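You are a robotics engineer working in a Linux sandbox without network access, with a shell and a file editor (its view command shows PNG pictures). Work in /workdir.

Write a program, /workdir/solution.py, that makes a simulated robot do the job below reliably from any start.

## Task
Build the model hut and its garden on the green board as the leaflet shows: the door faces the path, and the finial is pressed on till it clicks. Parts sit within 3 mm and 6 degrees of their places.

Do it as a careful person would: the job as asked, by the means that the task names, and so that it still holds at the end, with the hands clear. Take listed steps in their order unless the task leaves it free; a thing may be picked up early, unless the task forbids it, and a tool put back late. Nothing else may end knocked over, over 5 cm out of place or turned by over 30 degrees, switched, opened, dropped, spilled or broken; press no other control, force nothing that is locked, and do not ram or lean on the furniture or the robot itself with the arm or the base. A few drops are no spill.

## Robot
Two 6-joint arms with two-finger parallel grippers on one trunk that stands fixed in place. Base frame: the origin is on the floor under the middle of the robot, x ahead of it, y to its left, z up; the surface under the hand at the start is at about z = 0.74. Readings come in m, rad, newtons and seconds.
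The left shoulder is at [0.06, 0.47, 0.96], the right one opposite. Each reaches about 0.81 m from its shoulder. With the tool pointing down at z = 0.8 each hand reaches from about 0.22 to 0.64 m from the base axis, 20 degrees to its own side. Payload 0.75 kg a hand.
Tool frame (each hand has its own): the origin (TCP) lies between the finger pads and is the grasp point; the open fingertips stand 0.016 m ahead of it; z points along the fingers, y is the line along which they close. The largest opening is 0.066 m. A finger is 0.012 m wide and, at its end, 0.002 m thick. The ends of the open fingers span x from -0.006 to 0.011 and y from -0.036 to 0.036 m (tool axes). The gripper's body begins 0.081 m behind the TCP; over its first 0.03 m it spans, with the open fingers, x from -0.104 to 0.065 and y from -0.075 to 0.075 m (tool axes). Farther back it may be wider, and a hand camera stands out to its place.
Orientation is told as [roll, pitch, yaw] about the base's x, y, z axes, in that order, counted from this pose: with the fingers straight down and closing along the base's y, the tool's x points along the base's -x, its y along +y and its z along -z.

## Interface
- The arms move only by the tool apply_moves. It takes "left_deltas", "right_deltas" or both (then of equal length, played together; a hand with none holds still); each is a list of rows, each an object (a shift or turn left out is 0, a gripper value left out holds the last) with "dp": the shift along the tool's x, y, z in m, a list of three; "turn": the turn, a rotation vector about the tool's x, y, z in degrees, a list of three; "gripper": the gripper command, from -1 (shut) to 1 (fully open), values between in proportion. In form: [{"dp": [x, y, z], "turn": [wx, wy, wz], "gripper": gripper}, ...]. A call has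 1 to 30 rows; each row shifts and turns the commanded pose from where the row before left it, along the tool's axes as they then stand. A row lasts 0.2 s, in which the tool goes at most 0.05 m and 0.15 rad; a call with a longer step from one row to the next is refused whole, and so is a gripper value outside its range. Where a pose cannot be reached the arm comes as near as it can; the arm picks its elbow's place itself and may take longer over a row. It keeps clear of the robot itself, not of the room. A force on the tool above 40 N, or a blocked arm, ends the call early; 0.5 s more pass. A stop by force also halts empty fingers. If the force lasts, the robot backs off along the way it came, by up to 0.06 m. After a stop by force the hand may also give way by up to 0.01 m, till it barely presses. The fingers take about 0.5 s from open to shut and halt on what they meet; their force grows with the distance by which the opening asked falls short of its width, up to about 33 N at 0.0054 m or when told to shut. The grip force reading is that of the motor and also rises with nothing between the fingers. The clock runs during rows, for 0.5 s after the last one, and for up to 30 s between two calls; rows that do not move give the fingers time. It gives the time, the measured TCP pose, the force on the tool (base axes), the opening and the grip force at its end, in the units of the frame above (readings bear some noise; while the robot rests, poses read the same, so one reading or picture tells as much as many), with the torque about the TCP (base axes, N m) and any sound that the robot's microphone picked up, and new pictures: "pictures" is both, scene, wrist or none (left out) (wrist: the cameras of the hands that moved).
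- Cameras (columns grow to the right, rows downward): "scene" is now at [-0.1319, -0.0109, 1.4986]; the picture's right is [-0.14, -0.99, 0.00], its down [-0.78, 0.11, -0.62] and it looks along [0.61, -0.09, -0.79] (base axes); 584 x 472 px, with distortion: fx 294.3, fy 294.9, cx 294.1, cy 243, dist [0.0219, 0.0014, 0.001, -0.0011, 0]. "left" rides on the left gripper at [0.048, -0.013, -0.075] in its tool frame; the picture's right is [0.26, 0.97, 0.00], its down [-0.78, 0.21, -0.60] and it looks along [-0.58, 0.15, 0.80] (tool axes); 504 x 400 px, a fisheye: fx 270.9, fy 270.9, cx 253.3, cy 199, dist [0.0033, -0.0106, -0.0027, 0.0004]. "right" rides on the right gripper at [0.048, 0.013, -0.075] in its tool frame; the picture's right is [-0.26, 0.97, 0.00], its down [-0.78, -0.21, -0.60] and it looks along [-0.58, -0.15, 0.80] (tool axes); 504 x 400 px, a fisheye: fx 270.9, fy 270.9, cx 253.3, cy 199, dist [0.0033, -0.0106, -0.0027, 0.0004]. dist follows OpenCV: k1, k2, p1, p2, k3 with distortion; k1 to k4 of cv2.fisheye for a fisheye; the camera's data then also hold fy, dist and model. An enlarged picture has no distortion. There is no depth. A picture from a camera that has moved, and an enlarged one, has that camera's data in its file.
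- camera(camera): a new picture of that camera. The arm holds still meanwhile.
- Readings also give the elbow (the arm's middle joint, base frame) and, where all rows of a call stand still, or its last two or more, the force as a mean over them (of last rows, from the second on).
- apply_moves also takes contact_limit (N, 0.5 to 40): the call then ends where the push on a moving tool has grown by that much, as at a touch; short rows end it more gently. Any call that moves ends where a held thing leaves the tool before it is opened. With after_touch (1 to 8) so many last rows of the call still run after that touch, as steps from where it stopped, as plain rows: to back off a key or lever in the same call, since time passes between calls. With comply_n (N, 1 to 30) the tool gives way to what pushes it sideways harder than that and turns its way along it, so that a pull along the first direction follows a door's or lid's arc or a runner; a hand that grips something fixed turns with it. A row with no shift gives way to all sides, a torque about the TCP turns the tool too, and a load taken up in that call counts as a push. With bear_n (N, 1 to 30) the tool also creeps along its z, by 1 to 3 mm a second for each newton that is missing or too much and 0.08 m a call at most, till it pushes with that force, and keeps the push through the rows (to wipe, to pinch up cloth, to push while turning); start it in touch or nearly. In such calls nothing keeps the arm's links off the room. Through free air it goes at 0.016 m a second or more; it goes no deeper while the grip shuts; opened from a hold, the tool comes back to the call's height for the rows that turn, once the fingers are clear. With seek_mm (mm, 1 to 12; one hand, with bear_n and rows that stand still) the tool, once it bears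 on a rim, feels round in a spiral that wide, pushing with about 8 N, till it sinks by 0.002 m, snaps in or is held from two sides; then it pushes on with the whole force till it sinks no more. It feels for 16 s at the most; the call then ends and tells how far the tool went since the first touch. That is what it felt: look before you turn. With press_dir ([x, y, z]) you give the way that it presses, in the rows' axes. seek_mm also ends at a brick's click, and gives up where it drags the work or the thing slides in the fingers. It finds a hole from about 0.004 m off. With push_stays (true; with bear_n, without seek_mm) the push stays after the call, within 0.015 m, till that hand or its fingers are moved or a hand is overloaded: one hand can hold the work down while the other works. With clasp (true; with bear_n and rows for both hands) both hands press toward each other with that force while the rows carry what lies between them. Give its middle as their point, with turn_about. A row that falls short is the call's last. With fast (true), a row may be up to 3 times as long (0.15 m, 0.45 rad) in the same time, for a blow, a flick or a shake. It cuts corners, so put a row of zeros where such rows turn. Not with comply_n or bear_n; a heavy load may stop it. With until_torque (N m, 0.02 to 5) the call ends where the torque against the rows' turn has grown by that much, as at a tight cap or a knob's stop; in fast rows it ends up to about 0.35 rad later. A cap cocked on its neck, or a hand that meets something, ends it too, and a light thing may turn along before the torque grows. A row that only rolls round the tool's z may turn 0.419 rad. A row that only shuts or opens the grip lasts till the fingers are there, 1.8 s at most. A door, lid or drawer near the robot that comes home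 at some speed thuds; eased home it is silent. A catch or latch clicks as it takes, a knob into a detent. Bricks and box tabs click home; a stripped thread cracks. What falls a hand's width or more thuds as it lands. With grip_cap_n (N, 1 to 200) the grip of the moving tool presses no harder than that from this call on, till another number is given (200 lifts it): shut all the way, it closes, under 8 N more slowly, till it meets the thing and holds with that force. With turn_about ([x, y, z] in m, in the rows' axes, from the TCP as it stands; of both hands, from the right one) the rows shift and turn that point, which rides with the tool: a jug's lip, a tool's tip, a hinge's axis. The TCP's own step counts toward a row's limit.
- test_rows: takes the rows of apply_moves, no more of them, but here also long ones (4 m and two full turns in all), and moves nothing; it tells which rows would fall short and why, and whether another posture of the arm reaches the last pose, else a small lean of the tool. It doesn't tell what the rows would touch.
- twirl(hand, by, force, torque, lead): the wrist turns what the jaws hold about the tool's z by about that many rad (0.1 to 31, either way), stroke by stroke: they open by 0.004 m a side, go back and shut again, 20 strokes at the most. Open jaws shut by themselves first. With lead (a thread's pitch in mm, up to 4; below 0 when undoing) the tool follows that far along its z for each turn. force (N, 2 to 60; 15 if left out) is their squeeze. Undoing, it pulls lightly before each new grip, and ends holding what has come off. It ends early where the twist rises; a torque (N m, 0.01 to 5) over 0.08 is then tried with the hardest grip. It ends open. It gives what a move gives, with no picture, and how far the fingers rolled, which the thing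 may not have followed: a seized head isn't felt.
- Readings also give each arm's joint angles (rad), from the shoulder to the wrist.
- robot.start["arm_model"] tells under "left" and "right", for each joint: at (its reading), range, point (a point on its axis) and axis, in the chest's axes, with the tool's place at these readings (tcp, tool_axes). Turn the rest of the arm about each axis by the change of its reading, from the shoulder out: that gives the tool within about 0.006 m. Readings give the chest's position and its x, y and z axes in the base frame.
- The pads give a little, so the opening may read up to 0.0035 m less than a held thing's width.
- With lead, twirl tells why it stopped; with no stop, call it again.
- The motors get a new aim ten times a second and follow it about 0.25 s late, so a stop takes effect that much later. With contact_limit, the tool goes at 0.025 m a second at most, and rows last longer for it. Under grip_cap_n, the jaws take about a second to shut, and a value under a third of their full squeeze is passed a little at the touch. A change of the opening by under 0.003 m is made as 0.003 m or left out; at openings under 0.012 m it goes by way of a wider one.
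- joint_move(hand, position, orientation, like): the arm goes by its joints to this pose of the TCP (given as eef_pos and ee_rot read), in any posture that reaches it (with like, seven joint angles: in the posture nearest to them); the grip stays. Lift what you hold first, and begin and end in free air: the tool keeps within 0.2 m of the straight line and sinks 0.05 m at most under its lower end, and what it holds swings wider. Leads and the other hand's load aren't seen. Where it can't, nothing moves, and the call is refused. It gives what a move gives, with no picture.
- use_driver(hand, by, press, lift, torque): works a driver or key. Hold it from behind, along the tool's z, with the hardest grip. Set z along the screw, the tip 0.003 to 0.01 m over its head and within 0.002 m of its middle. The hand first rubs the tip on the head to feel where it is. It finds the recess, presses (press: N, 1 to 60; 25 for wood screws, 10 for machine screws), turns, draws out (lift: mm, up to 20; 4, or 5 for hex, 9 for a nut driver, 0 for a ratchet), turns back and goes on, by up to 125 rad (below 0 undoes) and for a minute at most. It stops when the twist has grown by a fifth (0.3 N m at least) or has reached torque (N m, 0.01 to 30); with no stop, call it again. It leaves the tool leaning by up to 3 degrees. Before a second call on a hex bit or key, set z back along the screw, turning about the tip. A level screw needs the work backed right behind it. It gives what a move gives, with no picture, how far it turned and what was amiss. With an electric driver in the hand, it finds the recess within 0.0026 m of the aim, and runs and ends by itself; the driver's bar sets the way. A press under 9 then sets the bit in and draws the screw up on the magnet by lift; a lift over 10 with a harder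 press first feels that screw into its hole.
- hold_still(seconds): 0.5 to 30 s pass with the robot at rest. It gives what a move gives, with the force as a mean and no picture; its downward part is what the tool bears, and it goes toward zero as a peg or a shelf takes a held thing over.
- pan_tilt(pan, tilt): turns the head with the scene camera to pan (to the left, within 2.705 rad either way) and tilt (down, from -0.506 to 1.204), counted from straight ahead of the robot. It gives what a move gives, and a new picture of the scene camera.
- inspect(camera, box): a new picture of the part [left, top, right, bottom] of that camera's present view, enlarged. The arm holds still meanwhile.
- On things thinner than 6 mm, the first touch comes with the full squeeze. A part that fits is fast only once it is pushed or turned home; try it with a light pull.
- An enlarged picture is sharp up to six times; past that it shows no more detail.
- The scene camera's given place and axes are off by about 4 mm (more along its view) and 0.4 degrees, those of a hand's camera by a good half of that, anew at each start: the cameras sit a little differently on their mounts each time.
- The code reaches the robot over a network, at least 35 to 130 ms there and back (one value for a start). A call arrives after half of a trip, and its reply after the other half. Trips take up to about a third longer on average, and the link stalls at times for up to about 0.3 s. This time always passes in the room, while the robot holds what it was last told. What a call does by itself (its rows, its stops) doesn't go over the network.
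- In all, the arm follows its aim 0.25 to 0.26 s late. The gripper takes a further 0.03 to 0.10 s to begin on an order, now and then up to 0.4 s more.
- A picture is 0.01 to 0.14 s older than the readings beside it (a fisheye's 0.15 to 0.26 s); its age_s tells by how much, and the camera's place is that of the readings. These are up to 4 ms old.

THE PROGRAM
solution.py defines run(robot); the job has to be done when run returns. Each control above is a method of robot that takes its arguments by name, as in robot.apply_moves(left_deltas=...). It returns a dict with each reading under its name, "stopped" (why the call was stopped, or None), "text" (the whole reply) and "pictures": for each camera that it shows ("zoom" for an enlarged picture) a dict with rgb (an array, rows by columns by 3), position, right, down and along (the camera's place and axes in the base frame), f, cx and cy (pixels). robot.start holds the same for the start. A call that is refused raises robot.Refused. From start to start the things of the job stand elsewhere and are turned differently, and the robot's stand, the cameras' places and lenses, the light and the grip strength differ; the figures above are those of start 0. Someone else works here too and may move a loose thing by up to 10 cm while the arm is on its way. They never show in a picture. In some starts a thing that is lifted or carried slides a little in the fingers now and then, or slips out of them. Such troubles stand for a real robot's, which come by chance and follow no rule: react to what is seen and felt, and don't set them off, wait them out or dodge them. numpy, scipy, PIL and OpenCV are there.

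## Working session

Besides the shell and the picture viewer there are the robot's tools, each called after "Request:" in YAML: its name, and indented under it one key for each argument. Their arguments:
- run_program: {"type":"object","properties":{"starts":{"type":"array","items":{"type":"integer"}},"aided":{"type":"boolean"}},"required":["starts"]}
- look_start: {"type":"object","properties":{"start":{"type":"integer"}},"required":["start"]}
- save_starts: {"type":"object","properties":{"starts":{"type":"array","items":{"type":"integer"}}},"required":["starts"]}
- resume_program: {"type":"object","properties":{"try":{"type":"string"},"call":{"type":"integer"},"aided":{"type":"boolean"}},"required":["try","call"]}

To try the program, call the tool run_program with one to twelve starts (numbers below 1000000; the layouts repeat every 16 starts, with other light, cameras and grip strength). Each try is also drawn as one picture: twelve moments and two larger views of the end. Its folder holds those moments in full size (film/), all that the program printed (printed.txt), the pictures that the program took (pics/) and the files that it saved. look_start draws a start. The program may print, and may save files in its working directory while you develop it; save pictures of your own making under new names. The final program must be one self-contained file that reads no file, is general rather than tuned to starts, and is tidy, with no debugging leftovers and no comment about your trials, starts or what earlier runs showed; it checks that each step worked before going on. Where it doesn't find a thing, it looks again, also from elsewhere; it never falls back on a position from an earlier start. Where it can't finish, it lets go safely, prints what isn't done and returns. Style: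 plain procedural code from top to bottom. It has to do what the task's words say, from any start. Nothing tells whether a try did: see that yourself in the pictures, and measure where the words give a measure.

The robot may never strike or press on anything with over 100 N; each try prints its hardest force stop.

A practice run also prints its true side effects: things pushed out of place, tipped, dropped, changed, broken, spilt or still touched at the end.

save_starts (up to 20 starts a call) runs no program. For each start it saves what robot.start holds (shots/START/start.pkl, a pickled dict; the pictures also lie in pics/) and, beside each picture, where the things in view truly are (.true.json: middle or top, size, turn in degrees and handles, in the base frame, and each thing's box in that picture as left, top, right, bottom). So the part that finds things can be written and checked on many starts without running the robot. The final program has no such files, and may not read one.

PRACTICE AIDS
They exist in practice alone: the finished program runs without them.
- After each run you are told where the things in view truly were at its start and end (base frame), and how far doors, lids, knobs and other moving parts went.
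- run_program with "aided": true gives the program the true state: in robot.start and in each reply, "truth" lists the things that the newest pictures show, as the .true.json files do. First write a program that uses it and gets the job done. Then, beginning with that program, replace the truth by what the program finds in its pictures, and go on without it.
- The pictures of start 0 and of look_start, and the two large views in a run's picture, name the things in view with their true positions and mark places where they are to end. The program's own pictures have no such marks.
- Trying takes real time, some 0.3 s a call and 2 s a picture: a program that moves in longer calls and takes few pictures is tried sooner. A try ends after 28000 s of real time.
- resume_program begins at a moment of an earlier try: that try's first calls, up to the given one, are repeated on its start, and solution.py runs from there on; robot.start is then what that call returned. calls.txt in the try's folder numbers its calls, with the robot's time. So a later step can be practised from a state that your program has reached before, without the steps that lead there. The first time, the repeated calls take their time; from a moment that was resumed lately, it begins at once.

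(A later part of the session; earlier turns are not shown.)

```bash
cd /workdir; cat src/c_arm.py src/f_move.py
```

```text
# ---------------------------------------------------------------- the arms

SIDES = ('left', 'right')
UPPER_ARM, ELBOW_SKEW, FOREARM, WRIST = np.hypot(0.05955, 0.3), np.arctan2(0.05955, 0.3), 0.3, 0.1998
TOOL_AXES = np.array([[0.0, 0, 1], [0, 1, 0], [-1, 0, 0]])
FINGERS_DOWN = np.diag([-1.0, 1, -1])
FINGERTIP = 16.5
FULL_OPENING = 66.0
JOINTS_LOW = np.array([-2.2, -1.2, -1.06, -2.6, 0.25, -2.92])
JOINTS_HIGH = np.array([2.2, 1.15, 1.3, 2.6, 2.1, 2.92])
SAG = np.array([0.0, -0.011, 0.006, 0.0, -0.003, 0.0])
FRICTION = np.array([0.002, 0.012, 0.010, 0.004, 0.005, 0.005])


def chain(arm, q):
    """The tool's pose at these joint angles, and a point and the axis of each joint."""
    waist = rot_z(q[0])
    fore = waist @ rot_y(q[1] + q[2])
    elbow = arm['shoulder'] + (waist @ rot_y(q[1] + ELBOW_SKEW))[:, 2] * UPPER_ARM
    wrist = elbow + fore[:, 0] * FOREARM
    rolled = fore @ rot_x(q[3])
    R = rolled @ rot_y(q[4]) @ rot_x(q[5]) @ TOOL_AXES
    points = np.array([arm['shoulder'], arm['shoulder'], elbow, wrist, wrist, wrist])
    axes = np.array([UP, waist[:, 1], waist[:, 1], fore[:, 0], rolled[:, 1], R[:, 2]])
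    return pose(wrist + R[:, 2] * WRIST, R), points, axes


def tool_at(arm, q):
    return chain(arm, q)[0]


def joints_for(arm, T):
    """Joint angles for a tool pose, elbow up; a pose out of reach gives the stretched arm."""
    w = T[:3, 3] - T[:3, 2] * WRIST - arm['shoulder']
    out, far = np.hypot(w[0], w[1]), length(w)
    upper = np.arctan2(out, w[2]) - np.arccos(min(1.0, (UPPER_ARM ** 2 + far ** 2 - FOREARM ** 2) / (2 * UPPER_ARM * far)))
    fore = np.arctan2(UPPER_ARM * np.cos(upper) - w[2], out - UPPER_ARM * np.sin(upper))
    waist = np.arctan2(w[1], w[0])
    M = (rot_z(waist) @ rot_y(fore)).T @ T[:3, :3] @ TOOL_AXES.T
    return np.array([waist, upper - ELBOW_SKEW, fore - upper + ELBOW_SKEW, np.arctan2(M[1, 0], -M[2, 0]),
                     np.arccos(np.clip(M[0, 0], -1, 1)), np.arctan2(M[0, 1], M[0, 2])])


def leeway(arm, T):
    """How far the nearest joint is from its limit at a true tool pose; below 0 the pose is out of reach."""
    q = joints_for(arm, T) - arm['offsets']
    return min((q - JOINTS_LOW).min(), (JOINTS_HIGH - q).min())


def jacobian(arm, q, point):
    _, points, axes = chain(arm, q)
    return np.vstack([np.cross(axes, point - points).T, axes.T])


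def read_pose(reply, side):
    turn = Rotation.from_euler('xyz', reply[side + '_ee_rot']).as_matrix()
    return pose(reply[side + '_eef_pos'], turn @ FINGERS_DOWN)


def finger_solids(y):
    """One finger, its tip at y from the middle."""
    s = np.sign(y)
    blade = ([(a, y + s * b, FINGERTIP) for a in (-5, 5) for b in (0, 1.5)]
             + [(a, y + s * b, -38) for a in (-24, 16.5) for b in (5.5, 20)])
    return [hull(blade, 'dark'), box((-28, 25), (y + s * 5.5, y + s * 26), (-58, -38), 'dark'),
            box((-21, 18), (y + s * 7, y + s * 25), (-82, -58), 'dark')]


def palm_solids(side):
    y = -15 if side == 'left' else 15
    return [box((-24, 24), (-77, 77), (-110, -80), 'dark'), box((-36, 36), (-35, 35), (-110, -98), 'dark'),
            box((-30, 28), (-28, 28), (-230, -110), 'dark'), box((-107, -30), (-26, 26), (-142, -96), 'dark'),
            box((24, 66), span(y, 24), (-96, -70), 'dark')]


FINGERS = [shape(finger_solids(-1e-6)), shape(finger_solids(1e-6))]


def hand_pieces(arm, opening):
    """The palm and both fingers, each with its pose in the tool's frame."""
    return [(arm['palm'], np.eye(4))] + [(finger, pose((0, s * opening * MM / 2, 0))) for s, finger in zip((-1, 1), FINGERS)]


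# ---------------------------------------------------------------- what is believed, and how surely

def doubt(shift, turn, about=(0, 0, 0)):
    """How far a thing may be off along and about its own axes (mm, degrees), turning about a point of it."""
    spread = np.diag(np.concatenate([np.broadcast_to(shift, 3) * MM, np.broadcast_to(turn, 3) * DEG]))
    spread[:3, 3:] = np.cross(about, np.eye(3)).T @ spread[3:, 3:]
    return spread


def track(world, thing, spread):
    """Gives a thing six places in the covariance of all that is estimated."""
    thing['slot'] = slice(len(world['cover']), len(world['cover']) + 6)
    world['tracked'].append(thing)
    world['cover'] = block_diag(world['cover'], spread @ spread.T)
    return thing


def loosen(world, thing, spread):
    world['cover'][thing['slot'], thing['slot']] += spread @ spread.T


def fade(world, thing, kept):
    world['cover'][thing['slot']] *= kept
    world['cover'][:, thing['slot']] *= kept


def put(world, thing, parent, T, spread):
    """Believes a thing anew to be at pose T in a parent."""
    thing['parent'], thing['T'] = parent, T
    fade(world, thing, 0.0)
    loosen(world, thing, spread)


def sway(world, thing):
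    """How each estimated value moves a thing, as the shift and turn that it gives the room's origin."""
    effect = np.zeros((6, len(world['cover'])))
    while thing is not None:
        if 'offsets' in thing:
            effect[:, thing['slot']] = jacobian(thing, thing['q'] + thing['offsets'], np.zeros(3))
        elif 'slot' in thing:
            effect[:, thing['slot']] = adjoint(placed(thing))
        thing = thing['parent']
    return effect


def attach(world, thing, parent):
    """From now on the thing rides on the parent."""
    T = placed(thing)
    change = np.eye(len(world['cover']))
    change[thing['slot']] = adjoint(inverse(T)) @ (sway(world, thing) - sway(world, parent))
    world['cover'] = change @ world['cover'] @ change.T
    thing['parent'], thing['T'] = parent, T if parent is None else inverse(placed(parent)) @ T


def snapshot(world):
    return [thing['offsets' if 'offsets' in thing else 'T'] for thing in world['tracked']]


def nudge(world, homes, step):
    """Sets all estimates a step away from a snapshot."""
    for thing, home in zip(world['tracked'], homes):
        if 'offsets' in thing:
            thing['offsets'] = home + step[thing['slot']]
            thing['T'] = tool_at(thing, thing['q'] + thing['offsets'])
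        else:
            thing['T'] = home @ step_pose(step[thing['slot']])


def learn(world, rows, misses, noise):
    """Takes in measurements: rows @ step should come to misses, give or take noise."""
    cover = world['cover']
    gain = cover @ rows.T @ np.linalg.inv(rows @ cover @ rows.T + np.diag(np.square(noise)))
    world['cover'] = cover - gain @ rows @ cover
    nudge(world, snapshot(world), gain @ misses)


WOBBLE = doubt(0.35, 0.08)


def note(world, arm, T):
    """Takes in a new reading of a tool's pose. What the joint offsets leave unexplained fades with the way gone."""
    step = step_of(inverse(arm['read']) @ T)
    kept = np.exp(-length(step[:3]) / 0.06 - length(step[3:]) / 0.4)
    arm['hand']['T'] = step_pose(kept * step_of(arm['hand']['T']))
    fade(world, arm['hand'], kept)
    loosen(world, arm['hand'], WOBBLE * np.sqrt(1 - kept ** 2))
    loosen(world, arm, np.eye(6) * 2e-4 * (1 - kept))
    arm['read'], arm['q'] = T, joints_for(arm, T)
    arm['T'] = tool_at(arm, arm['q'] + arm['offsets'])


def make_arm(world, side, start):
    """An arm's readings are off by an offset in each joint; its camera sits a little off its given place."""
    T = read_pose(start, side)
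    arm = body(side, T=T)
    arm.update(shoulder=np.array(start['chest position']) + start['arm_model'][side]['point'][1], read=T, aim=T,
               offsets=np.zeros(6), sag=SAG.copy(), opening=start[side + '_gripper_width'] / MM,
               palm=shape(palm_solids(side)), holds=None)
    arm['q'] = joints_for(arm, T)
    track(world, arm, np.diag([0.016, 0.008, 0.008, 0.04, 0.03, 0.035]))
    arm['hand'] = track(world, body(side + ' hand', parent=arm), WOBBLE)
    mount = inverse(T) @ given_pose(start['pictures'][side])
    arm['camera'] = track(world, body(side, T=mount, parent=arm['hand']), doubt((1.8, 1.8, 2.5), 0.25))
    arm['camera'].update(given=mount, whole=make_view(start['pictures'][side], arm['camera']))
    return arm


# ---------------------------------------------------------------- moving an arm

def true_joints(arm, T=None):
    """The readings at which the hand will truly be at a pose, the present one if none is given."""
    return arm['q'] if T is None else joints_for(arm, T @ inverse(arm['hand']['T'])) - arm['offsets']


def hand_at(arm, q):
    return tool_at(arm, q + arm['offsets'])


def lag_of(arm):
    """How far each joint is from its aim, its usual sag aside."""
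    return joints_for(arm, arm['aim']) - arm['q'] - arm['sag']


def play(world, arm, rows, **options):
    """Runs rows, takes in the readings, and tells whether the rows ran to their end."""
    for first in range(0, len(rows), 30):
        reply = world['robot'].apply_moves(**{arm['name'] + '_deltas': rows[first:first + 30]}, **options)
        for row in rows[first:first + 30]:
            arm['aim'] = arm['aim'] @ step_pose(np.concatenate([row.get('dp', np.zeros(3)), np.radians(row.get('turn', np.zeros(3)))]))
        note(world, arm, read_pose(reply, arm['name']))
        arm['opening'] = reply[arm['name'] + '_gripper_width'] / MM
        arm['force'] = np.array(reply[arm['name'] + '_force'])
        world['reply'] = reply
        if reply['stopped'] or 'out of reach' in reply['text']:
            arm['aim'] = arm['read']
            return False
    return True


def rows_through(arm, aims, pace):
    """Rows that take the aim through these joint angles, at most pace mm a row."""
    rows, T, q = [], arm['aim'], joints_for(arm, arm['aim'])
    for aim in aims:
        if aim is None:
            rows.append({})
            continue
        way = [tool_at(arm, between) for between in np.linspace(q, aim, 7)]
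        steps = np.array([step_of(inverse(a) @ b) for a, b in zip(way, way[1:])])
        count = int(np.ceil(6 * max(length(steps[:, :3]).max() / (pace * MM), length(steps[:, 3:]).max() / (0.0033 * pace), 1e-6)))
        for between in np.linspace(q, aim, count + 1)[1:]:
            following = tool_at(arm, between)
            step = step_of(inverse(T) @ following)
            rows.append({'dp': step[:3].tolist(), 'turn': np.degrees(step[3:]).tolist()})
            T = following
        q = aim
    return rows


def follow(world, arm, path, pace=40.0, rest=1):
    """Takes the joints through a path of readings, aiming ahead by what sag and friction hold back."""
    aims, q = [], arm['q']
    slack = np.clip(lag_of(arm), -FRICTION, FRICTION)
    for goal in path:
        if goal is not None:
            slack = np.clip(slack + 2 * (goal - q), -FRICTION, FRICTION)
            q = goal
        aims.append(None if goal is None else goal + arm['sag'] + slack)
    return play(world, arm, rows_through(arm, aims, pace) + [{}] * rest)


def straight(arm, start, goal, step=0.008):
    """Readings along the straight way between two poses of the hand."""
    way = step_of(inverse(start) @ goal)
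    count = 1 + int(max(length(way[:3]) / step, length(way[3:]) / 0.1))
    return [true_joints(arm, start @ step_pose(way * k / count)) for k in range(1, count + 1)]


def error_of(arm, goal, point):
    """The shift of a point of the hand and the turn that would bring the hand to the goal, in the room's axes."""
    T = placed(arm['hand'])
    return np.concatenate([carry(goal, point) - carry(T, point), vector_of(goal[:3, :3] @ T[:3, :3].T)])


def correct(world, arm, error, point, care, pace=8.0):
    """One step of feedback: takes up the error, above all along the axes that are cared for (mm, degrees),
    and mostly with the joints that follow small steps well."""
    effect = jacobian(arm, arm['q'] + arm['offsets'], carry(placed(arm['hand']), point))
    weight = 1 / (np.array(care) * np.repeat([MM, DEG], 3))
    rows = effect * weight[:, None]
    stiff = np.diag(1 / np.array([0.012, 0.004, 0.004, 0.004, 0.012, 0.012]) ** 2)
    step = np.linalg.solve(rows.T @ rows + stiff / (1 + length(weight * error)), rows.T @ (weight * error))
    slack = np.clip(lag_of(arm), -FRICTION, FRICTION)
    taken_up = (np.sign(step) * FRICTION - slack) * np.clip(np.abs(step) / 0.002, 0, 0.8)
    return play(world, arm, rows_through(arm, [joints_for(arm, arm['aim']) + 0.85 * step + taken_up], pace) + [{}])


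def settle(world, arm, goal, point, care, tries=6):
    """Corrects till the hand is within the cared-for bounds of the goal."""
    for _ in range(tries):
        error = error_of(arm, goal, point)
        if np.all(np.abs(error) < np.array(care) * np.repeat([MM, DEG], 3)):
            return True
        correct(world, arm, error, point, care)
    return False


def set_grip(world, arm, opening, **options):
    return play(world, arm, [{'gripper': float(np.clip(opening / (FULL_OPENING / 2) - 1, -1, 1))}, {}, {}], **options)


# ---------------------------------------------------------------- free ways

def obstacles(world, arm, *left_out):
    """The shapes that the arm has to keep clear of, each with the inverse of its pose."""
    things = [thing for thing in without(known(world), *left_out) if not rides_on(thing, arm)]
    found = [(thing, inverse(placed(thing))) for thing in things]
    for other in without(world['arms'], arm):
        found += [(piece, inverse(placed(other['hand']) @ at)) for piece, at in hand_pieces(other, other['opening'])]
    return found


def clearance(pieces, poses, fixed, enough=0.03):
    """The least gap that pieces riding on a hand leave to the table and the obstacles, over poses of the hand."""
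    middles = np.array([carry(inverse(back), form['middle']) for form, back in fixed]).reshape(-1, 3)
    reaches = np.array([form['reach'] for form, _ in fixed])
    for T in poses:
        for piece, at in pieces:
            here = T @ at
            enough = min(enough, (piece['skin'] @ here[2, :3]).min() + here[2, 3] - TABLE_Z)
            for k in np.flatnonzero(length(middles - carry(here, piece['middle'])) < reaches + piece['reach'] + enough):
                enough = gap_between(piece, fixed[k][0], fixed[k][1] @ here, enough)
            if enough < -0.002:
                return enough
    return enough


def carried(arm):
    return hand_pieces(arm, arm['opening']) + ([] if arm['holds'] is None else [(arm['holds'], arm['holds']['T'])])


def travel(world, arm, goal, pace=40.0):
    """Goes to a pose by the lowest way that keeps clear of all that is known."""
    start, end = arm['q'], true_joints(arm, goal)
    pieces, fixed = carried(arm), obstacles(world, arm)
    ends = [clearance(pieces, [hand_at(arm, q)], fixed) for q in (start, end)]
    best = None
    for rise in (0.0, 0.02, 0.04, 0.07, 0.1, 0.14, 0.19, 0.25):
        path = [start, end]
        if rise > 0:
            top = max(hand_at(arm, q)[2, 3] for q in path) + rise - 0.02
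            path = [start, raised(arm, start, top), raised(arm, end, top), end]
        way = np.concatenate([np.linspace(a, b, 2 + int(length((b - a) * (0.6, 0.6, 0.4, 0.2, 0.2, 0.1)) / 0.012))
                              for a, b in zip(path, path[1:])])
        poses = [hand_at(arm, q) for q in way]
        spare = min(clearance(pieces, [T], fixed) - min([0.018] + [gap - 0.002 + 0.3 * length((T - poses[k])[:3, 3])
                                                                  for gap, k in zip(ends, (0, -1))]) for T in poses)
        if best is None or spare > best[0]:
            best = spare, path
        if spare >= 0:
            break
    path = best[1]
    return follow(world, arm, path[1:] if len(path) == 2 else [path[1], None, path[2], None, path[3]], pace)


def raised(arm, q, height):
    """Readings with the hand straight above where it is at q, or swung up from the shoulder if that is out of reach."""
    T = hand_at(arm, q)
    rise = max(height - T[2, 3], 0.0)
    for share in (1.0, 0.75, 0.5, 0.25, 0.0):
        above = shifted(T, UP * rise * share)
        if leeway(arm, above) > -0.03:
            break
    return true_joints(arm, above) - (0, rise * (1 - share) / length(T[:2, 3] - arm['shoulder'][:2]), 0, 0, 0, 0)


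def park(world, arm):
    goal = pose((0.3, np.sign(arm['shoulder'][1]) * 0.55, 1.08), FINGERS_DOWN)
    if length(error_of(arm, goal, np.zeros(3))[:3]) > 0.04:
        travel(world, arm, goal)


def pointing(heading_of_tilt, tilt, roll):
    """A hand's turn: fingers leaning by tilt towards a heading, rolled about their own axis."""
    return rot_z(heading_of_tilt) @ rot_y(-tilt) @ FINGERS_DOWN @ rot_z(roll)


def calibrate(world, arm):
    """Looks at the board and at the arm's own tray from several sides, which tells how its readings are off."""
    near = sorted(world['parts'], key=lambda part: length(middle_of(part) - arm['shoulder']))
    tray = np.mean([middle_of(part) for part in near if part['found'] and middle_of(part)[1] * arm['shoulder'][1] > 0], 0)
    board = middle_of(world['board'])
    plan = [(board, 0, 0), (board, 80, 25), (board, 155, -15), (tray, 110, 0), (tray, 10, 30), (tray, -80, -30),
            (board, -150, 20), (board, -70, -25)]
    for count, (target, roll, swing) in enumerate(plan):
        away = np.arctan2(*(target - arm['shoulder'])[1::-1])
        for tilt, back in [(tilt, back) for back in (0, 0.04, 0.08, 0.12) for tilt in (10, 20, 30, 40)]:
            turn = pointing(away + swing * DEG, tilt * DEG, roll * DEG)
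            aside = (turn @ (0.07, 0, -0.1)) * (1, 1, 0) - back * rot_z(away)[:, 0]
            goal = pose(target * (1, 1, 0) + aside + UP * (TABLE_Z + 0.12 + 0.02 * (count < 2)), turn)
            if leeway(arm, goal) > 0.03 and clearance(carried(arm), [goal], obstacles(world, arm)) > 0.025:
                travel(world, arm, goal)
                fit(world, [take(world, arm['camera'])], known(world), [world['board']] if target is board else [], 0.45)
                break
```

```bash
cd /workdir; cat src/d_see.py
```

```text
# ---------------------------------------------------------------- cameras

def given_pose(picture):
    axes = np.array([picture['right'], picture['down'], picture['along']], float).T
    u, _, v = np.linalg.svd(axes)
    return pose(picture['position'], u @ v)


def make_view(picture, camera):
    rgb = np.asarray(picture['rgb'], np.float32)
    return {'camera': camera, 'rgb': rgb, 'log': np.log(cv2.GaussianBlur(rgb, (0, 0), 0.7) + 10),
            'focal': np.array([picture['f'], picture.get('fy', picture['f'])]),
            'centre': np.array([picture['cx'], picture['cy']]), 'lens': picture.get('model'),
            'dist': picture.get('dist'), 'size': np.array(rgb.shape[1::-1]), 'hidden': np.zeros(rgb.shape[:2], np.uint8),
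            'blurred': {}}


def bend(view, x, y, z):
    """Camera coordinates to the picture plane, with the lens's distortion."""
    k = view['dist']
    if view['lens'] == 'fisheye':
        r = np.hypot(x, y) + 1e-12
        a = np.arctan2(r, z)
        b = np.minimum(a, 1.3) ** 2
        scale = a * (1 + b * (k[0] + b * (k[1] + b * (k[2] + b * k[3])))) / r
        return np.stack([x * scale, y * scale], -1)
    z = np.maximum(z, 1e-3)
    x, y = x / z, y / z
    if view['lens'] == 'radial':
        b = x * x + y * y
        scale = 1 + b * (k[0] + b * (k[1] + b * k[4]))
        x, y = (x * scale + 2 * k[2] * x * y + k[3] * (b + 2 * x * x),
                y * scale + k[2] * (b + 2 * y * y) + 2 * k[3] * x * y)
    return np.stack([x, y], -1)


def pixels(view, points):
    local = carry(inverse(placed(view['camera'])), points)
    return bend(view, local[..., 0], local[..., 1], local[..., 2]) * view['focal'] + view['centre']


def rays(view, spots):
    want = (np.asarray(spots, float) - view['centre']) / view['focal']
    flat = want.copy()
    for _ in range(1 if view['lens'] is None else 5):
        if view['lens'] == 'fisheye':
            a = length(flat)[..., None] + 1e-12
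            local = np.concatenate([flat * np.sin(a) / a, np.cos(a)], -1)
        else:
            local = np.concatenate([flat, np.ones_like(flat[..., :1])], -1)
        flat = flat + want - bend(view, local[..., 0], local[..., 1], local[..., 2])
    return unit(local) @ placed(view['camera'])[:3, :3].T


def on_level(view, spots, z):
    eye, way = placed(view['camera'])[:3, 3], rays(view, spots)
    return eye + way * ((z - eye[2]) / way[..., 2])[..., None]


def sample(image, spots):
    spots = np.asarray(spots, np.float32)
    if spots.size == 0:
        return np.zeros(spots.shape[:-1] + image.shape[2:])
    grid = spots.reshape(len(spots), -1, 2)
    found = [cv2.remap(image, grid[k:k + 30000], None, cv2.INTER_LINEAR, borderMode=cv2.BORDER_REPLICATE)
             for k in range(0, len(grid), 30000)]
    return np.concatenate(found).reshape(spots.shape[:-1] + image.shape[2:])


def in_sight(view, spots, margin=3):
    inside = np.all((spots > margin) & (spots < view['size'] - 1 - margin), -1)
    return inside & (sample(view['hidden'], spots) == 0)


def hide(view, points, grow):
    """Masks the outline of these points, grown by so many pixels."""
    local = carry(inverse(placed(view['camera'])), points)
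    points = points[local[:, 2] > 0.3 * length(local)]
    if len(points) > 2:
        outline = cv2.convexHull(np.clip(pixels(view, points), -4000, 4000).astype(np.int32))
        cv2.fillConvexPoly(view['hidden'], outline, 1)
        cv2.polylines(view['hidden'], [outline], True, 1, int(np.clip(2 * grow, 1, 200)))


def hide_arms(world, view):
    eye = placed(view['camera'])[:3, 3]
    along = np.linspace(0, 1, 8)[:, None, None]
    for arm in world['arms']:
        own = rides_on(view['camera'], arm)
        T = placed(arm['hand'])
        unsure = np.sqrt(world['cover'][arm['slot'], arm['slot']].trace()) * 0.1 + 1.5 * MM
        for piece, at in hand_pieces(arm, arm['opening']):
            for solid in piece['solids'][:1 if own and piece is arm['palm'] else None]:
                ends = solid['edges'][:, :2]
                points = carry(T @ at, (ends[:, 0] * along + ends[:, 1] * (1 - along)).reshape(-1, 3))
                near = max(length(points - eye).mean(), 0.06)
                hide(view, points, 2 + view['focal'][0] * (0.8 * MM if own else unsure) / near)
        if not own:
            _, joints, _ = chain(arm, arm['q'] + arm['offsets'])
            for a, b in ((joints[1], joints[2]), (joints[2], joints[3]), (joints[3], joints[3] + 0.03 * T[:3, 2])):
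                points = np.linspace(a, b, 8)
                hide(view, points, view['focal'][0] * 0.055 / length(points - eye).min())
    if view['lens'] == 'fisheye':
        view['hidden'] |= cv2.dilate((view['rgb'].max(2) < 4).astype(np.uint8), np.ones((9, 9)))


def take(world, camera, point=None, radius=None):
    """A new picture of a camera; with a point, an enlarged one of what lies within a radius of it."""
    if point is None:
        picture = world['robot'].camera(camera=camera['name'])['pictures'][camera['name']]
    else:
        whole = camera['whole']
        half = radius * whole['focal'][0] / length(point - placed(camera)[:3, 3])
        half = np.clip(half, whole['size'][0] / 13, whole['size'][1] / 2 - 2)
        spot = np.clip(pixels(whole, point), half, whole['size'] - 1 - half)
        frame = [int(round(edge)) for edge in (*(spot - half), *(spot + half))]
        picture = world['robot'].inspect(camera=camera['name'], box=frame)['pictures']['zoom']
    given = camera['given']
    if camera['parent'] is not None:
        arm = camera['parent']['parent']
        note(world, arm, shifted(arm['read'], picture['position'] - (arm['read'] @ given)[:3, 3]))
        given = arm['read'] @ given
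    view = make_view(picture, body('lens', T=inverse(given) @ given_pose(picture), parent=camera))
    hide_arms(world, view)
    return view


# ---------------------------------------------------------------- what a camera should see

def cast(things, eye, ways):
    """For each ray: the distance to the first solid, its stuff and its normal there."""
    far = np.full(len(ways), 9.0)
    stuff = np.zeros(len(ways), int)
    normal = np.tile(UP, (len(ways), 1))
    for thing in things:
        T = placed(thing)
        start, local = carry(inverse(T), eye), ways @ T[:3, :3]
        for solid in thing['solids']:
            to = solid['middle'] - start
            along = local @ to
            near = np.flatnonzero((to @ to - along ** 2 < solid['reach'] ** 2) & (along > -solid['reach']))
            if len(near) == 0:
                continue
            way = local[near] + 1e-12
            t, hit, face = cast_hull(solid, start, way) if 'planes' in solid else cast_cone(solid, start, way)
            hit &= (t > 0) & (t < far[near])
            far[near[hit]] = t[hit]
            stuff[near[hit]] = STUFFS.index(solid['stuff'])
            normal[near[hit]] = face[hit] @ T[:3, :3].T
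    return far, stuff, normal


def cast_hull(solid, start, way):
    planes = solid['planes']
    rate = way @ planes[:, :3].T
    t = -(planes[:, :3] @ start + planes[:, 3]) / rate
    entering = np.where(rate < 0, t, -9.0)
    first = entering.max(1)
    return first, first < np.where(rate >= 0, t, 9.0).min(1), planes[entering.argmax(1), :3]


def cast_cone(solid, start, way):
    x, y, r0, z0, r1, z1 = solid['cone']
    slope = (r1 - r0) / (z1 - z0)
    off, r = start[:2] - (x, y), r0 + slope * (start[2] - z0)
    ends = np.sort((np.array([z0, z1]) - start[2]) / way[:, 2:], 1)
    a = (way[:, :2] ** 2).sum(1) - (slope * way[:, 2]) ** 2
    b = way[:, :2] @ off - slope * way[:, 2] * r
    c = off @ off - r * r
    cap = a * ends[:, 0] ** 2 + 2 * b * ends[:, 0] + c <= 0
    root = b * b - a * c
    t = np.where(cap, ends[:, 0], (-b - np.sqrt(np.abs(root))) / a)
    side = unit(np.column_stack([unit(off + t[:, None] * way[:, :2]), np.full(len(t), -slope)]))
    return t, cap | ((root >= 0) & (t >= ends[:, 0]) & (t <= ends[:, 1])), np.where(cap[:, None], -np.sign(way[:, 2:]) * UP, side)


def edge_points(solid, eye, spacing):
    """Points on a solid's edges and outline: rows of (point, tangent, one normal, the other normal)."""
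    rows = [np.zeros((0, 4, 3))]
    lines = list(solid.get('edges', []))
    if 'cone' in solid:
        x, y, r0, z0, r1, z1 = solid['cone']
        for r, z, one, other in solid['rings']:
            count = int(np.clip(2 * np.pi * r / spacing, 12, 120))
            a = (np.arange(count) + 0.5) * 2 * np.pi / count
            out = np.column_stack([np.cos(a), np.sin(a), 0 * a])
            rows.append(np.stack([out * r + (x, y, z), np.cross(UP, out), out * one[0] + UP * one[1],
                                  out * other[0] + UP * other[1]], 1))
        off = eye[:2] - (x, y)
        graze = (r0 + (r1 - r0) / (z1 - z0) * (eye[2] - z0)) / (length(off) + 1e-9)
        if abs(graze) < 1 and not solid['flat']:
            for a in np.arctan2(off[1], off[0]) + np.arccos(graze) * np.array([-1, 1]):
                out = np.array([np.cos(a), np.sin(a), 0])
                lines.append([out * r0 + (x, y, z0), out * r1 + (x, y, z1), -out, out])
    for a, b, one, other in lines:
        count = int(np.clip(np.round(length(b - a) / spacing), 0, 40))
        part = np.empty((count, 4, 3))
        part[:, 0] = a + np.outer((np.arange(count) + 0.5) / max(count, 1), b - a)
        part[:, 1:] = unit(b - a), one, other
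        rows.append(part)
    return np.concatenate(rows)


TONE = np.array([[0.577, 0.577, 0.577], [1.77, -1.77, 0.0], [1.02, 1.02, -2.04]])
TONES = np.log(np.array([COLOURS[name] for name in STUFFS]) + 10.0) @ TONE.T
SIDE_TONE = np.array([-0.8, 0.2, 0.35])


def in_frame(view, things):
    """The things that may show in a view."""
    T = inverse(placed(view['camera']))
    wide = np.arccos(rays(view, [0.0, 0.0]) @ T[2, :3])
    middles = [carry(T, middle_of(thing)) for thing in things]
    return [thing for thing, middle in zip(things, middles)
            if np.arccos(middle[2] / length(middle)) < wide + np.arcsin(min(1.0, thing['reach'] / length(middle))) + 0.05]


def expected_edges(view, things, others=(), spacing=7.0):
    """The edges of the things that this view should show, with the change of colour across each."""
    eye = placed(view['camera'])[:3, 3]
    local, owner, own, flat = [np.zeros((0, 4, 3))], [], [], []
    for index, thing in enumerate(things):
        from_eye = carry(inverse(placed(thing)), eye)
        for solid in thing['solids']:
            gap = spacing * max(length(solid['middle'] - from_eye), 0.05) / view['focal'][0]
            rows = edge_points(solid, from_eye, min(gap, 0.6 * solid['reach']))
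            local.append(rows)
            owner += [index] * len(rows)
            own += [STUFFS.index(solid['stuff'])] * len(rows)
            flat += [solid['flat']] * len(rows)
    local, owner, own, flat = np.concatenate(local), np.array(owner, int), np.array(own, int), np.array(flat, bool)
    poses = np.array([placed(thing) for thing in things]).reshape(-1, 4, 4)[owner]
    turned_rows = np.einsum('nij,nkj->nki', poses[:, :3, :3], local)
    points = turned_rows[:, 0] + poses[:, :3, 3]
    facing = np.einsum('nki,ni->nk', turned_rows[:, 2:], unit(eye - points))
    crease = (facing.min(1) > 0) & ~flat
    sharp = (turned_rows[:, 2] * turned_rows[:, 3]).sum(1) < 0.85
    spots = pixels(view, points)
    run = pixels(view, points + 1e-4 * turned_rows[:, 1]) - spots
    keep = (facing.max(1) > 0) & (sharp | ~crease) & in_sight(view, spots)
    keep = np.flatnonzero(keep & (length(run) > 0.2e-4 * view['focal'][0] / length(points - eye)))
    across = unit(run[keep])[:, ::-1] * (1, -1)
    probes = spots[keep, None] + across[:, None] * np.array([-2.6, -0.8, 0, 0.8, 2.6])[:, None]
    far, stuff, normal = cast(list(things) + list(others), eye, rays(view, probes).reshape(-1, 3))
    far, stuff, normal = far.reshape(-1, 5), stuff.reshape(-1, 5), normal.reshape(-1, 5, 3)
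    good = (far[:, 2] > length(points[keep] - eye) - 0.7 * MM) & (stuff[:, 0] == stuff[:, 1]) & (stuff[:, 3] == stuff[:, 4])
    good &= (stuff[:, 1] == own[keep]) | (stuff[:, 3] == own[keep])
    coloured = stuff[:, 1] != stuff[:, 3]
    plain = ((normal[:, 0] * normal[:, 1]).sum(1) > 0.9) & ((normal[:, 3] * normal[:, 4]).sum(1) > 0.9)
    good &= np.where(coloured, ~crease[keep], plain & ((normal[:, 1] * normal[:, 3]).sum(1) < 0.85))
    tones = TONES[stuff] + SIDE_TONE * (1 - np.maximum(normal[..., 2:], 0))
    change = np.where(coloured[:, None], tones[:, 4] - tones[:, 0], [1.0, 0.1, 0.1])
    keep = keep[good]
    return {'view': view, 'things': list(things), 'owner': owner[keep], 'local': local[keep, 0], 'across': across[good],
            'change': change[good], 'coloured': coloured[good],
            'grain': np.hypot(1.0, 0.45 * MM * view['focal'][0] / length(points[keep] - eye))}


# ---------------------------------------------------------------- fitting the belief to the pictures

def edge_places(edges):
    poses = np.array([placed(thing) for thing in edges['things']]).reshape(-1, 4, 4)[edges['owner']]
    return np.einsum('nij,nj->ni', poses[:, :3, :3], edges['local']) + poses[:, :3, 3]


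def edge_motion(world, edges, spread):
    """Where the edge points lie in the picture, and how each column of the spread moves them."""
    view, points = edges['view'], edge_places(edges)
    spots = pixels(view, points)
    slope = np.stack([pixels(view, points + 1e-5 * axis) - spots for axis in np.eye(3)], -1) / 1e-5
    slope = np.concatenate([slope, np.cross(points[:, None], slope)], -1)
    motion = np.zeros((len(points), 2, spread.shape[1]))
    own = sway(world, view['camera'])
    for index, thing in enumerate(edges['things']):
        mine = edges['owner'] == index
        motion[mine] = slope[mine] @ ((sway(world, thing) - own) @ spread)
    return spots, motion


def likeness(found, change, coloured=True):
    """From 0 to 1: how well the change of colour found across an edge suits the one expected, shade allowed for."""
    change = change + np.clip(found - change, (-0.5, 0, 0), (0.5, 0, 0)) * np.asarray(coloured)[..., None]
    strength = length(found) + 1e-6
    suit = (found * unit(change)).sum(-1) / strength
    suit = np.where(coloured, np.maximum(suit, 0), np.abs(suit))
    due = np.where(coloured, 0.3 * length(change) + 0.07, 0.2)
    return suit ** 3 * (1 - np.exp(-(strength / due) ** 2))


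def match(edges, spots, reach):
    """Seeks each edge across its expected place; gives the offsets in pixels and how sure each is."""
    view, across = edges['view'], edges['across']
    reach = np.ceil(reach * np.median(edges['grain']))
    steps = np.arange(-reach - 2, reach + 2.01, 0.5)
    line = spots[:, None] + across[:, None] * steps[:, None]
    side = across[:, None, ::-1] * (1.5, -1.5)
    logs = (sample(view['log'], line - side) + sample(view['log'], line) + sample(view['log'], line + side)) / 3
    tones, bright = logs @ TONE.T, np.exp(logs)
    like = likeness(tones[:, 6:] - tones[:, :-6], edges['change'][:, None], edges['coloured'][:, None])[:, 1:-1]
    sharp = length(bright[:, 4:-2] - bright[:, 2:-4])
    peak = (sharp[:, 1:-1] >= sharp[:, :-2]) & (sharp[:, 1:-1] > sharp[:, 2:]) & in_sight(view, line[:, 4:-4])
    steep = np.sqrt(sharp[:, 1:-1] / (sharp[:, 1:-1].max(1, keepdims=True) + 1e-6))
    best = (like * peak * steep * np.exp(-0.7 * (steps[4:-4] / reach) ** 2)).argmax(1)
    n = np.arange(len(best))
    a, b, c = sharp[n, best], sharp[n, best + 1], sharp[n, best + 2]
    return steps[4:-4][best] + np.clip(0.25 * (a - c) / (a - 2 * b + c - 1e-9), -0.25, 0.25), (like * peak)[n, best]


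def agreement(view, spots, across, change, width):
    """From 0 to 1 for each spot: how well a blurred picture shows the expected change of colour there."""
    width = round(width, 1)
    if width not in view['blurred']:
        view['blurred'][width] = (cv2.GaussianBlur(view['log'], (0, 0), 0.5 * width) @ TONE.T).astype(np.float32)
    found = sample(view['blurred'][width], spots + across * width) - sample(view['blurred'][width], spots - across * width)
    suit = np.clip((found * change).sum(-1) / (0.8 * length(change) ** 2 + 0.05), 0, 1) * likeness(found, change)
    return np.where(in_sight(view, spots), suit, 0.15)


def search(world, groups, spread, tries=400):
    """Random search, coarse to fine, for the step that lays the colour edges best on the pictures."""
    random = np.random.default_rng(1)
    sets, rows = [], [np.zeros((0, spread.shape[1]))]
    for edges in groups:
        spots, motion = edge_motion(world, edges, spread)
        unsure = length(np.einsum('ni,nij->nj', edges['across'], motion)) > 1.2 * edges['grain']
        pick = random.permutation(np.flatnonzero(edges['coloured'] & unsure))[:200]
        if len(pick) > 5:
            sets.append((edges, pick, spots[pick], motion[pick]))
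            rows.append(motion[pick].reshape(2 * len(pick), -1) / np.sqrt(len(pick)))
    _, sizes, ways = np.linalg.svd(np.concatenate(rows), full_matrices=False)
    ways = ways[sizes > 0.6][:9]
    if len(ways) == 0:
        return np.zeros(spread.shape[1])
    middle, scatter = np.zeros(len(ways)), 1.2 * np.eye(len(ways))
    for level in range(6):
        noise = random.standard_normal((tries * (4 if level == 0 else 1), len(ways)))
        noise[0] = 0
        guesses = middle + noise @ scatter.T
        score = -0.2 * (guesses ** 2).sum(1)
        for edges, pick, spots, motion in sets:
            across, motion = edges['across'][pick], motion @ ways.T
            width = np.clip(0.4 * np.median(length(np.einsum('ni,nij->nj', across, motion @ scatter))), 1.5, 8.0)
            at = spots + (guesses @ motion.reshape(-1, len(ways)).T).reshape(len(guesses), -1, 2)
            score += agreement(edges['view'], at, across, edges['change'][pick], width).sum(1)
        best = guesses[np.argsort(-score)[:tries // 16]]
        middle = 0.5 * (best[0] + best.mean(0))
        scatter = np.linalg.cholesky(np.atleast_2d(np.cov(best.T)) + 0.08 * scatter @ scatter.T)
    return middle @ ways


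def all_edges(world, views, things, spacing):
    groups = [expected_edges(view, in_frame(view, things), in_frame(view, without(known(world), *things)), spacing)
              for view in views]
    return [edges for edges in groups if len(edges['owner'])]


def known(world):
    return [thing for thing in world['things'] if thing['found']]


def fit(world, views, things, needed=(), least=0.5):
    """Moves the estimates till the edges of the things lie on the pictures, and notes for each thing
    how many of its colour edges were in sight and what share was found. Keeps the result only if the needed show."""
    homes = snapshot(world)
    values, ways = np.linalg.eigh(world['cover'])
    spread = ways * np.sqrt(np.maximum(values, 0))
    guess = search(world, all_edges(world, views, things, 11.0), spread)
    for stage, reach in enumerate((4.0, 2.5, 1.7, 1.3)):
        nudge(world, homes, spread @ guess)
        if stage % 2 == 0:
            groups = all_edges(world, views, things, 7.0)
        rows, misses, trust = [np.zeros((0, len(spread)))], [np.zeros(0)], [np.zeros(0)]
        for edges in groups:
            spots, motion = edge_motion(world, edges, spread)
            edges['miss'], edges['like'] = match(edges, spots, reach)
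            rows.append(np.einsum('ni,nij->nj', edges['across'] / edges['grain'][:, None], motion))
            misses.append(edges['miss'] / edges['grain'])
            trust.append(edges['like'] * np.where(edges['coloured'], 1.0, 0.4 * (stage > 1)))
        rows, misses, trust = np.concatenate(rows), np.concatenate(misses), np.concatenate(trust)
        step = np.zeros(len(spread))
        for scale in reach * np.array([0.7, 0.5, 0.35, 0.3]):
            weight = 0.6 * trust / (1 + ((misses - rows @ step) / scale) ** 2) ** 1.5
            normal = rows.T @ (rows * weight[:, None]) + np.eye(len(spread))
            step = np.linalg.solve(normal, rows.T @ (weight * misses) - guess)
        guess = guess + step
    for thing in world['things']:
        hits = [np.zeros(0)] + [((edges['like'] > 0.3) & (np.abs(edges['miss']) < 0.9 * edges['grain']))[
            edges['coloured'] & (edges['owner'] == index)] for edges in groups
            for index, other in enumerate(edges['things']) if rides_on(other, thing)]
        hits = np.concatenate(hits)
        thing['count'], thing['share'] = len(hits), hits.sum() / max(len(hits), 1)
    good = all(thing['count'] >= 8 and thing['share'] >= least for thing in needed)
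    nudge(world, homes, spread @ guess * good)
    if good:
        world['cover'] = spread @ np.linalg.solve(normal, spread.T)
    return good
```

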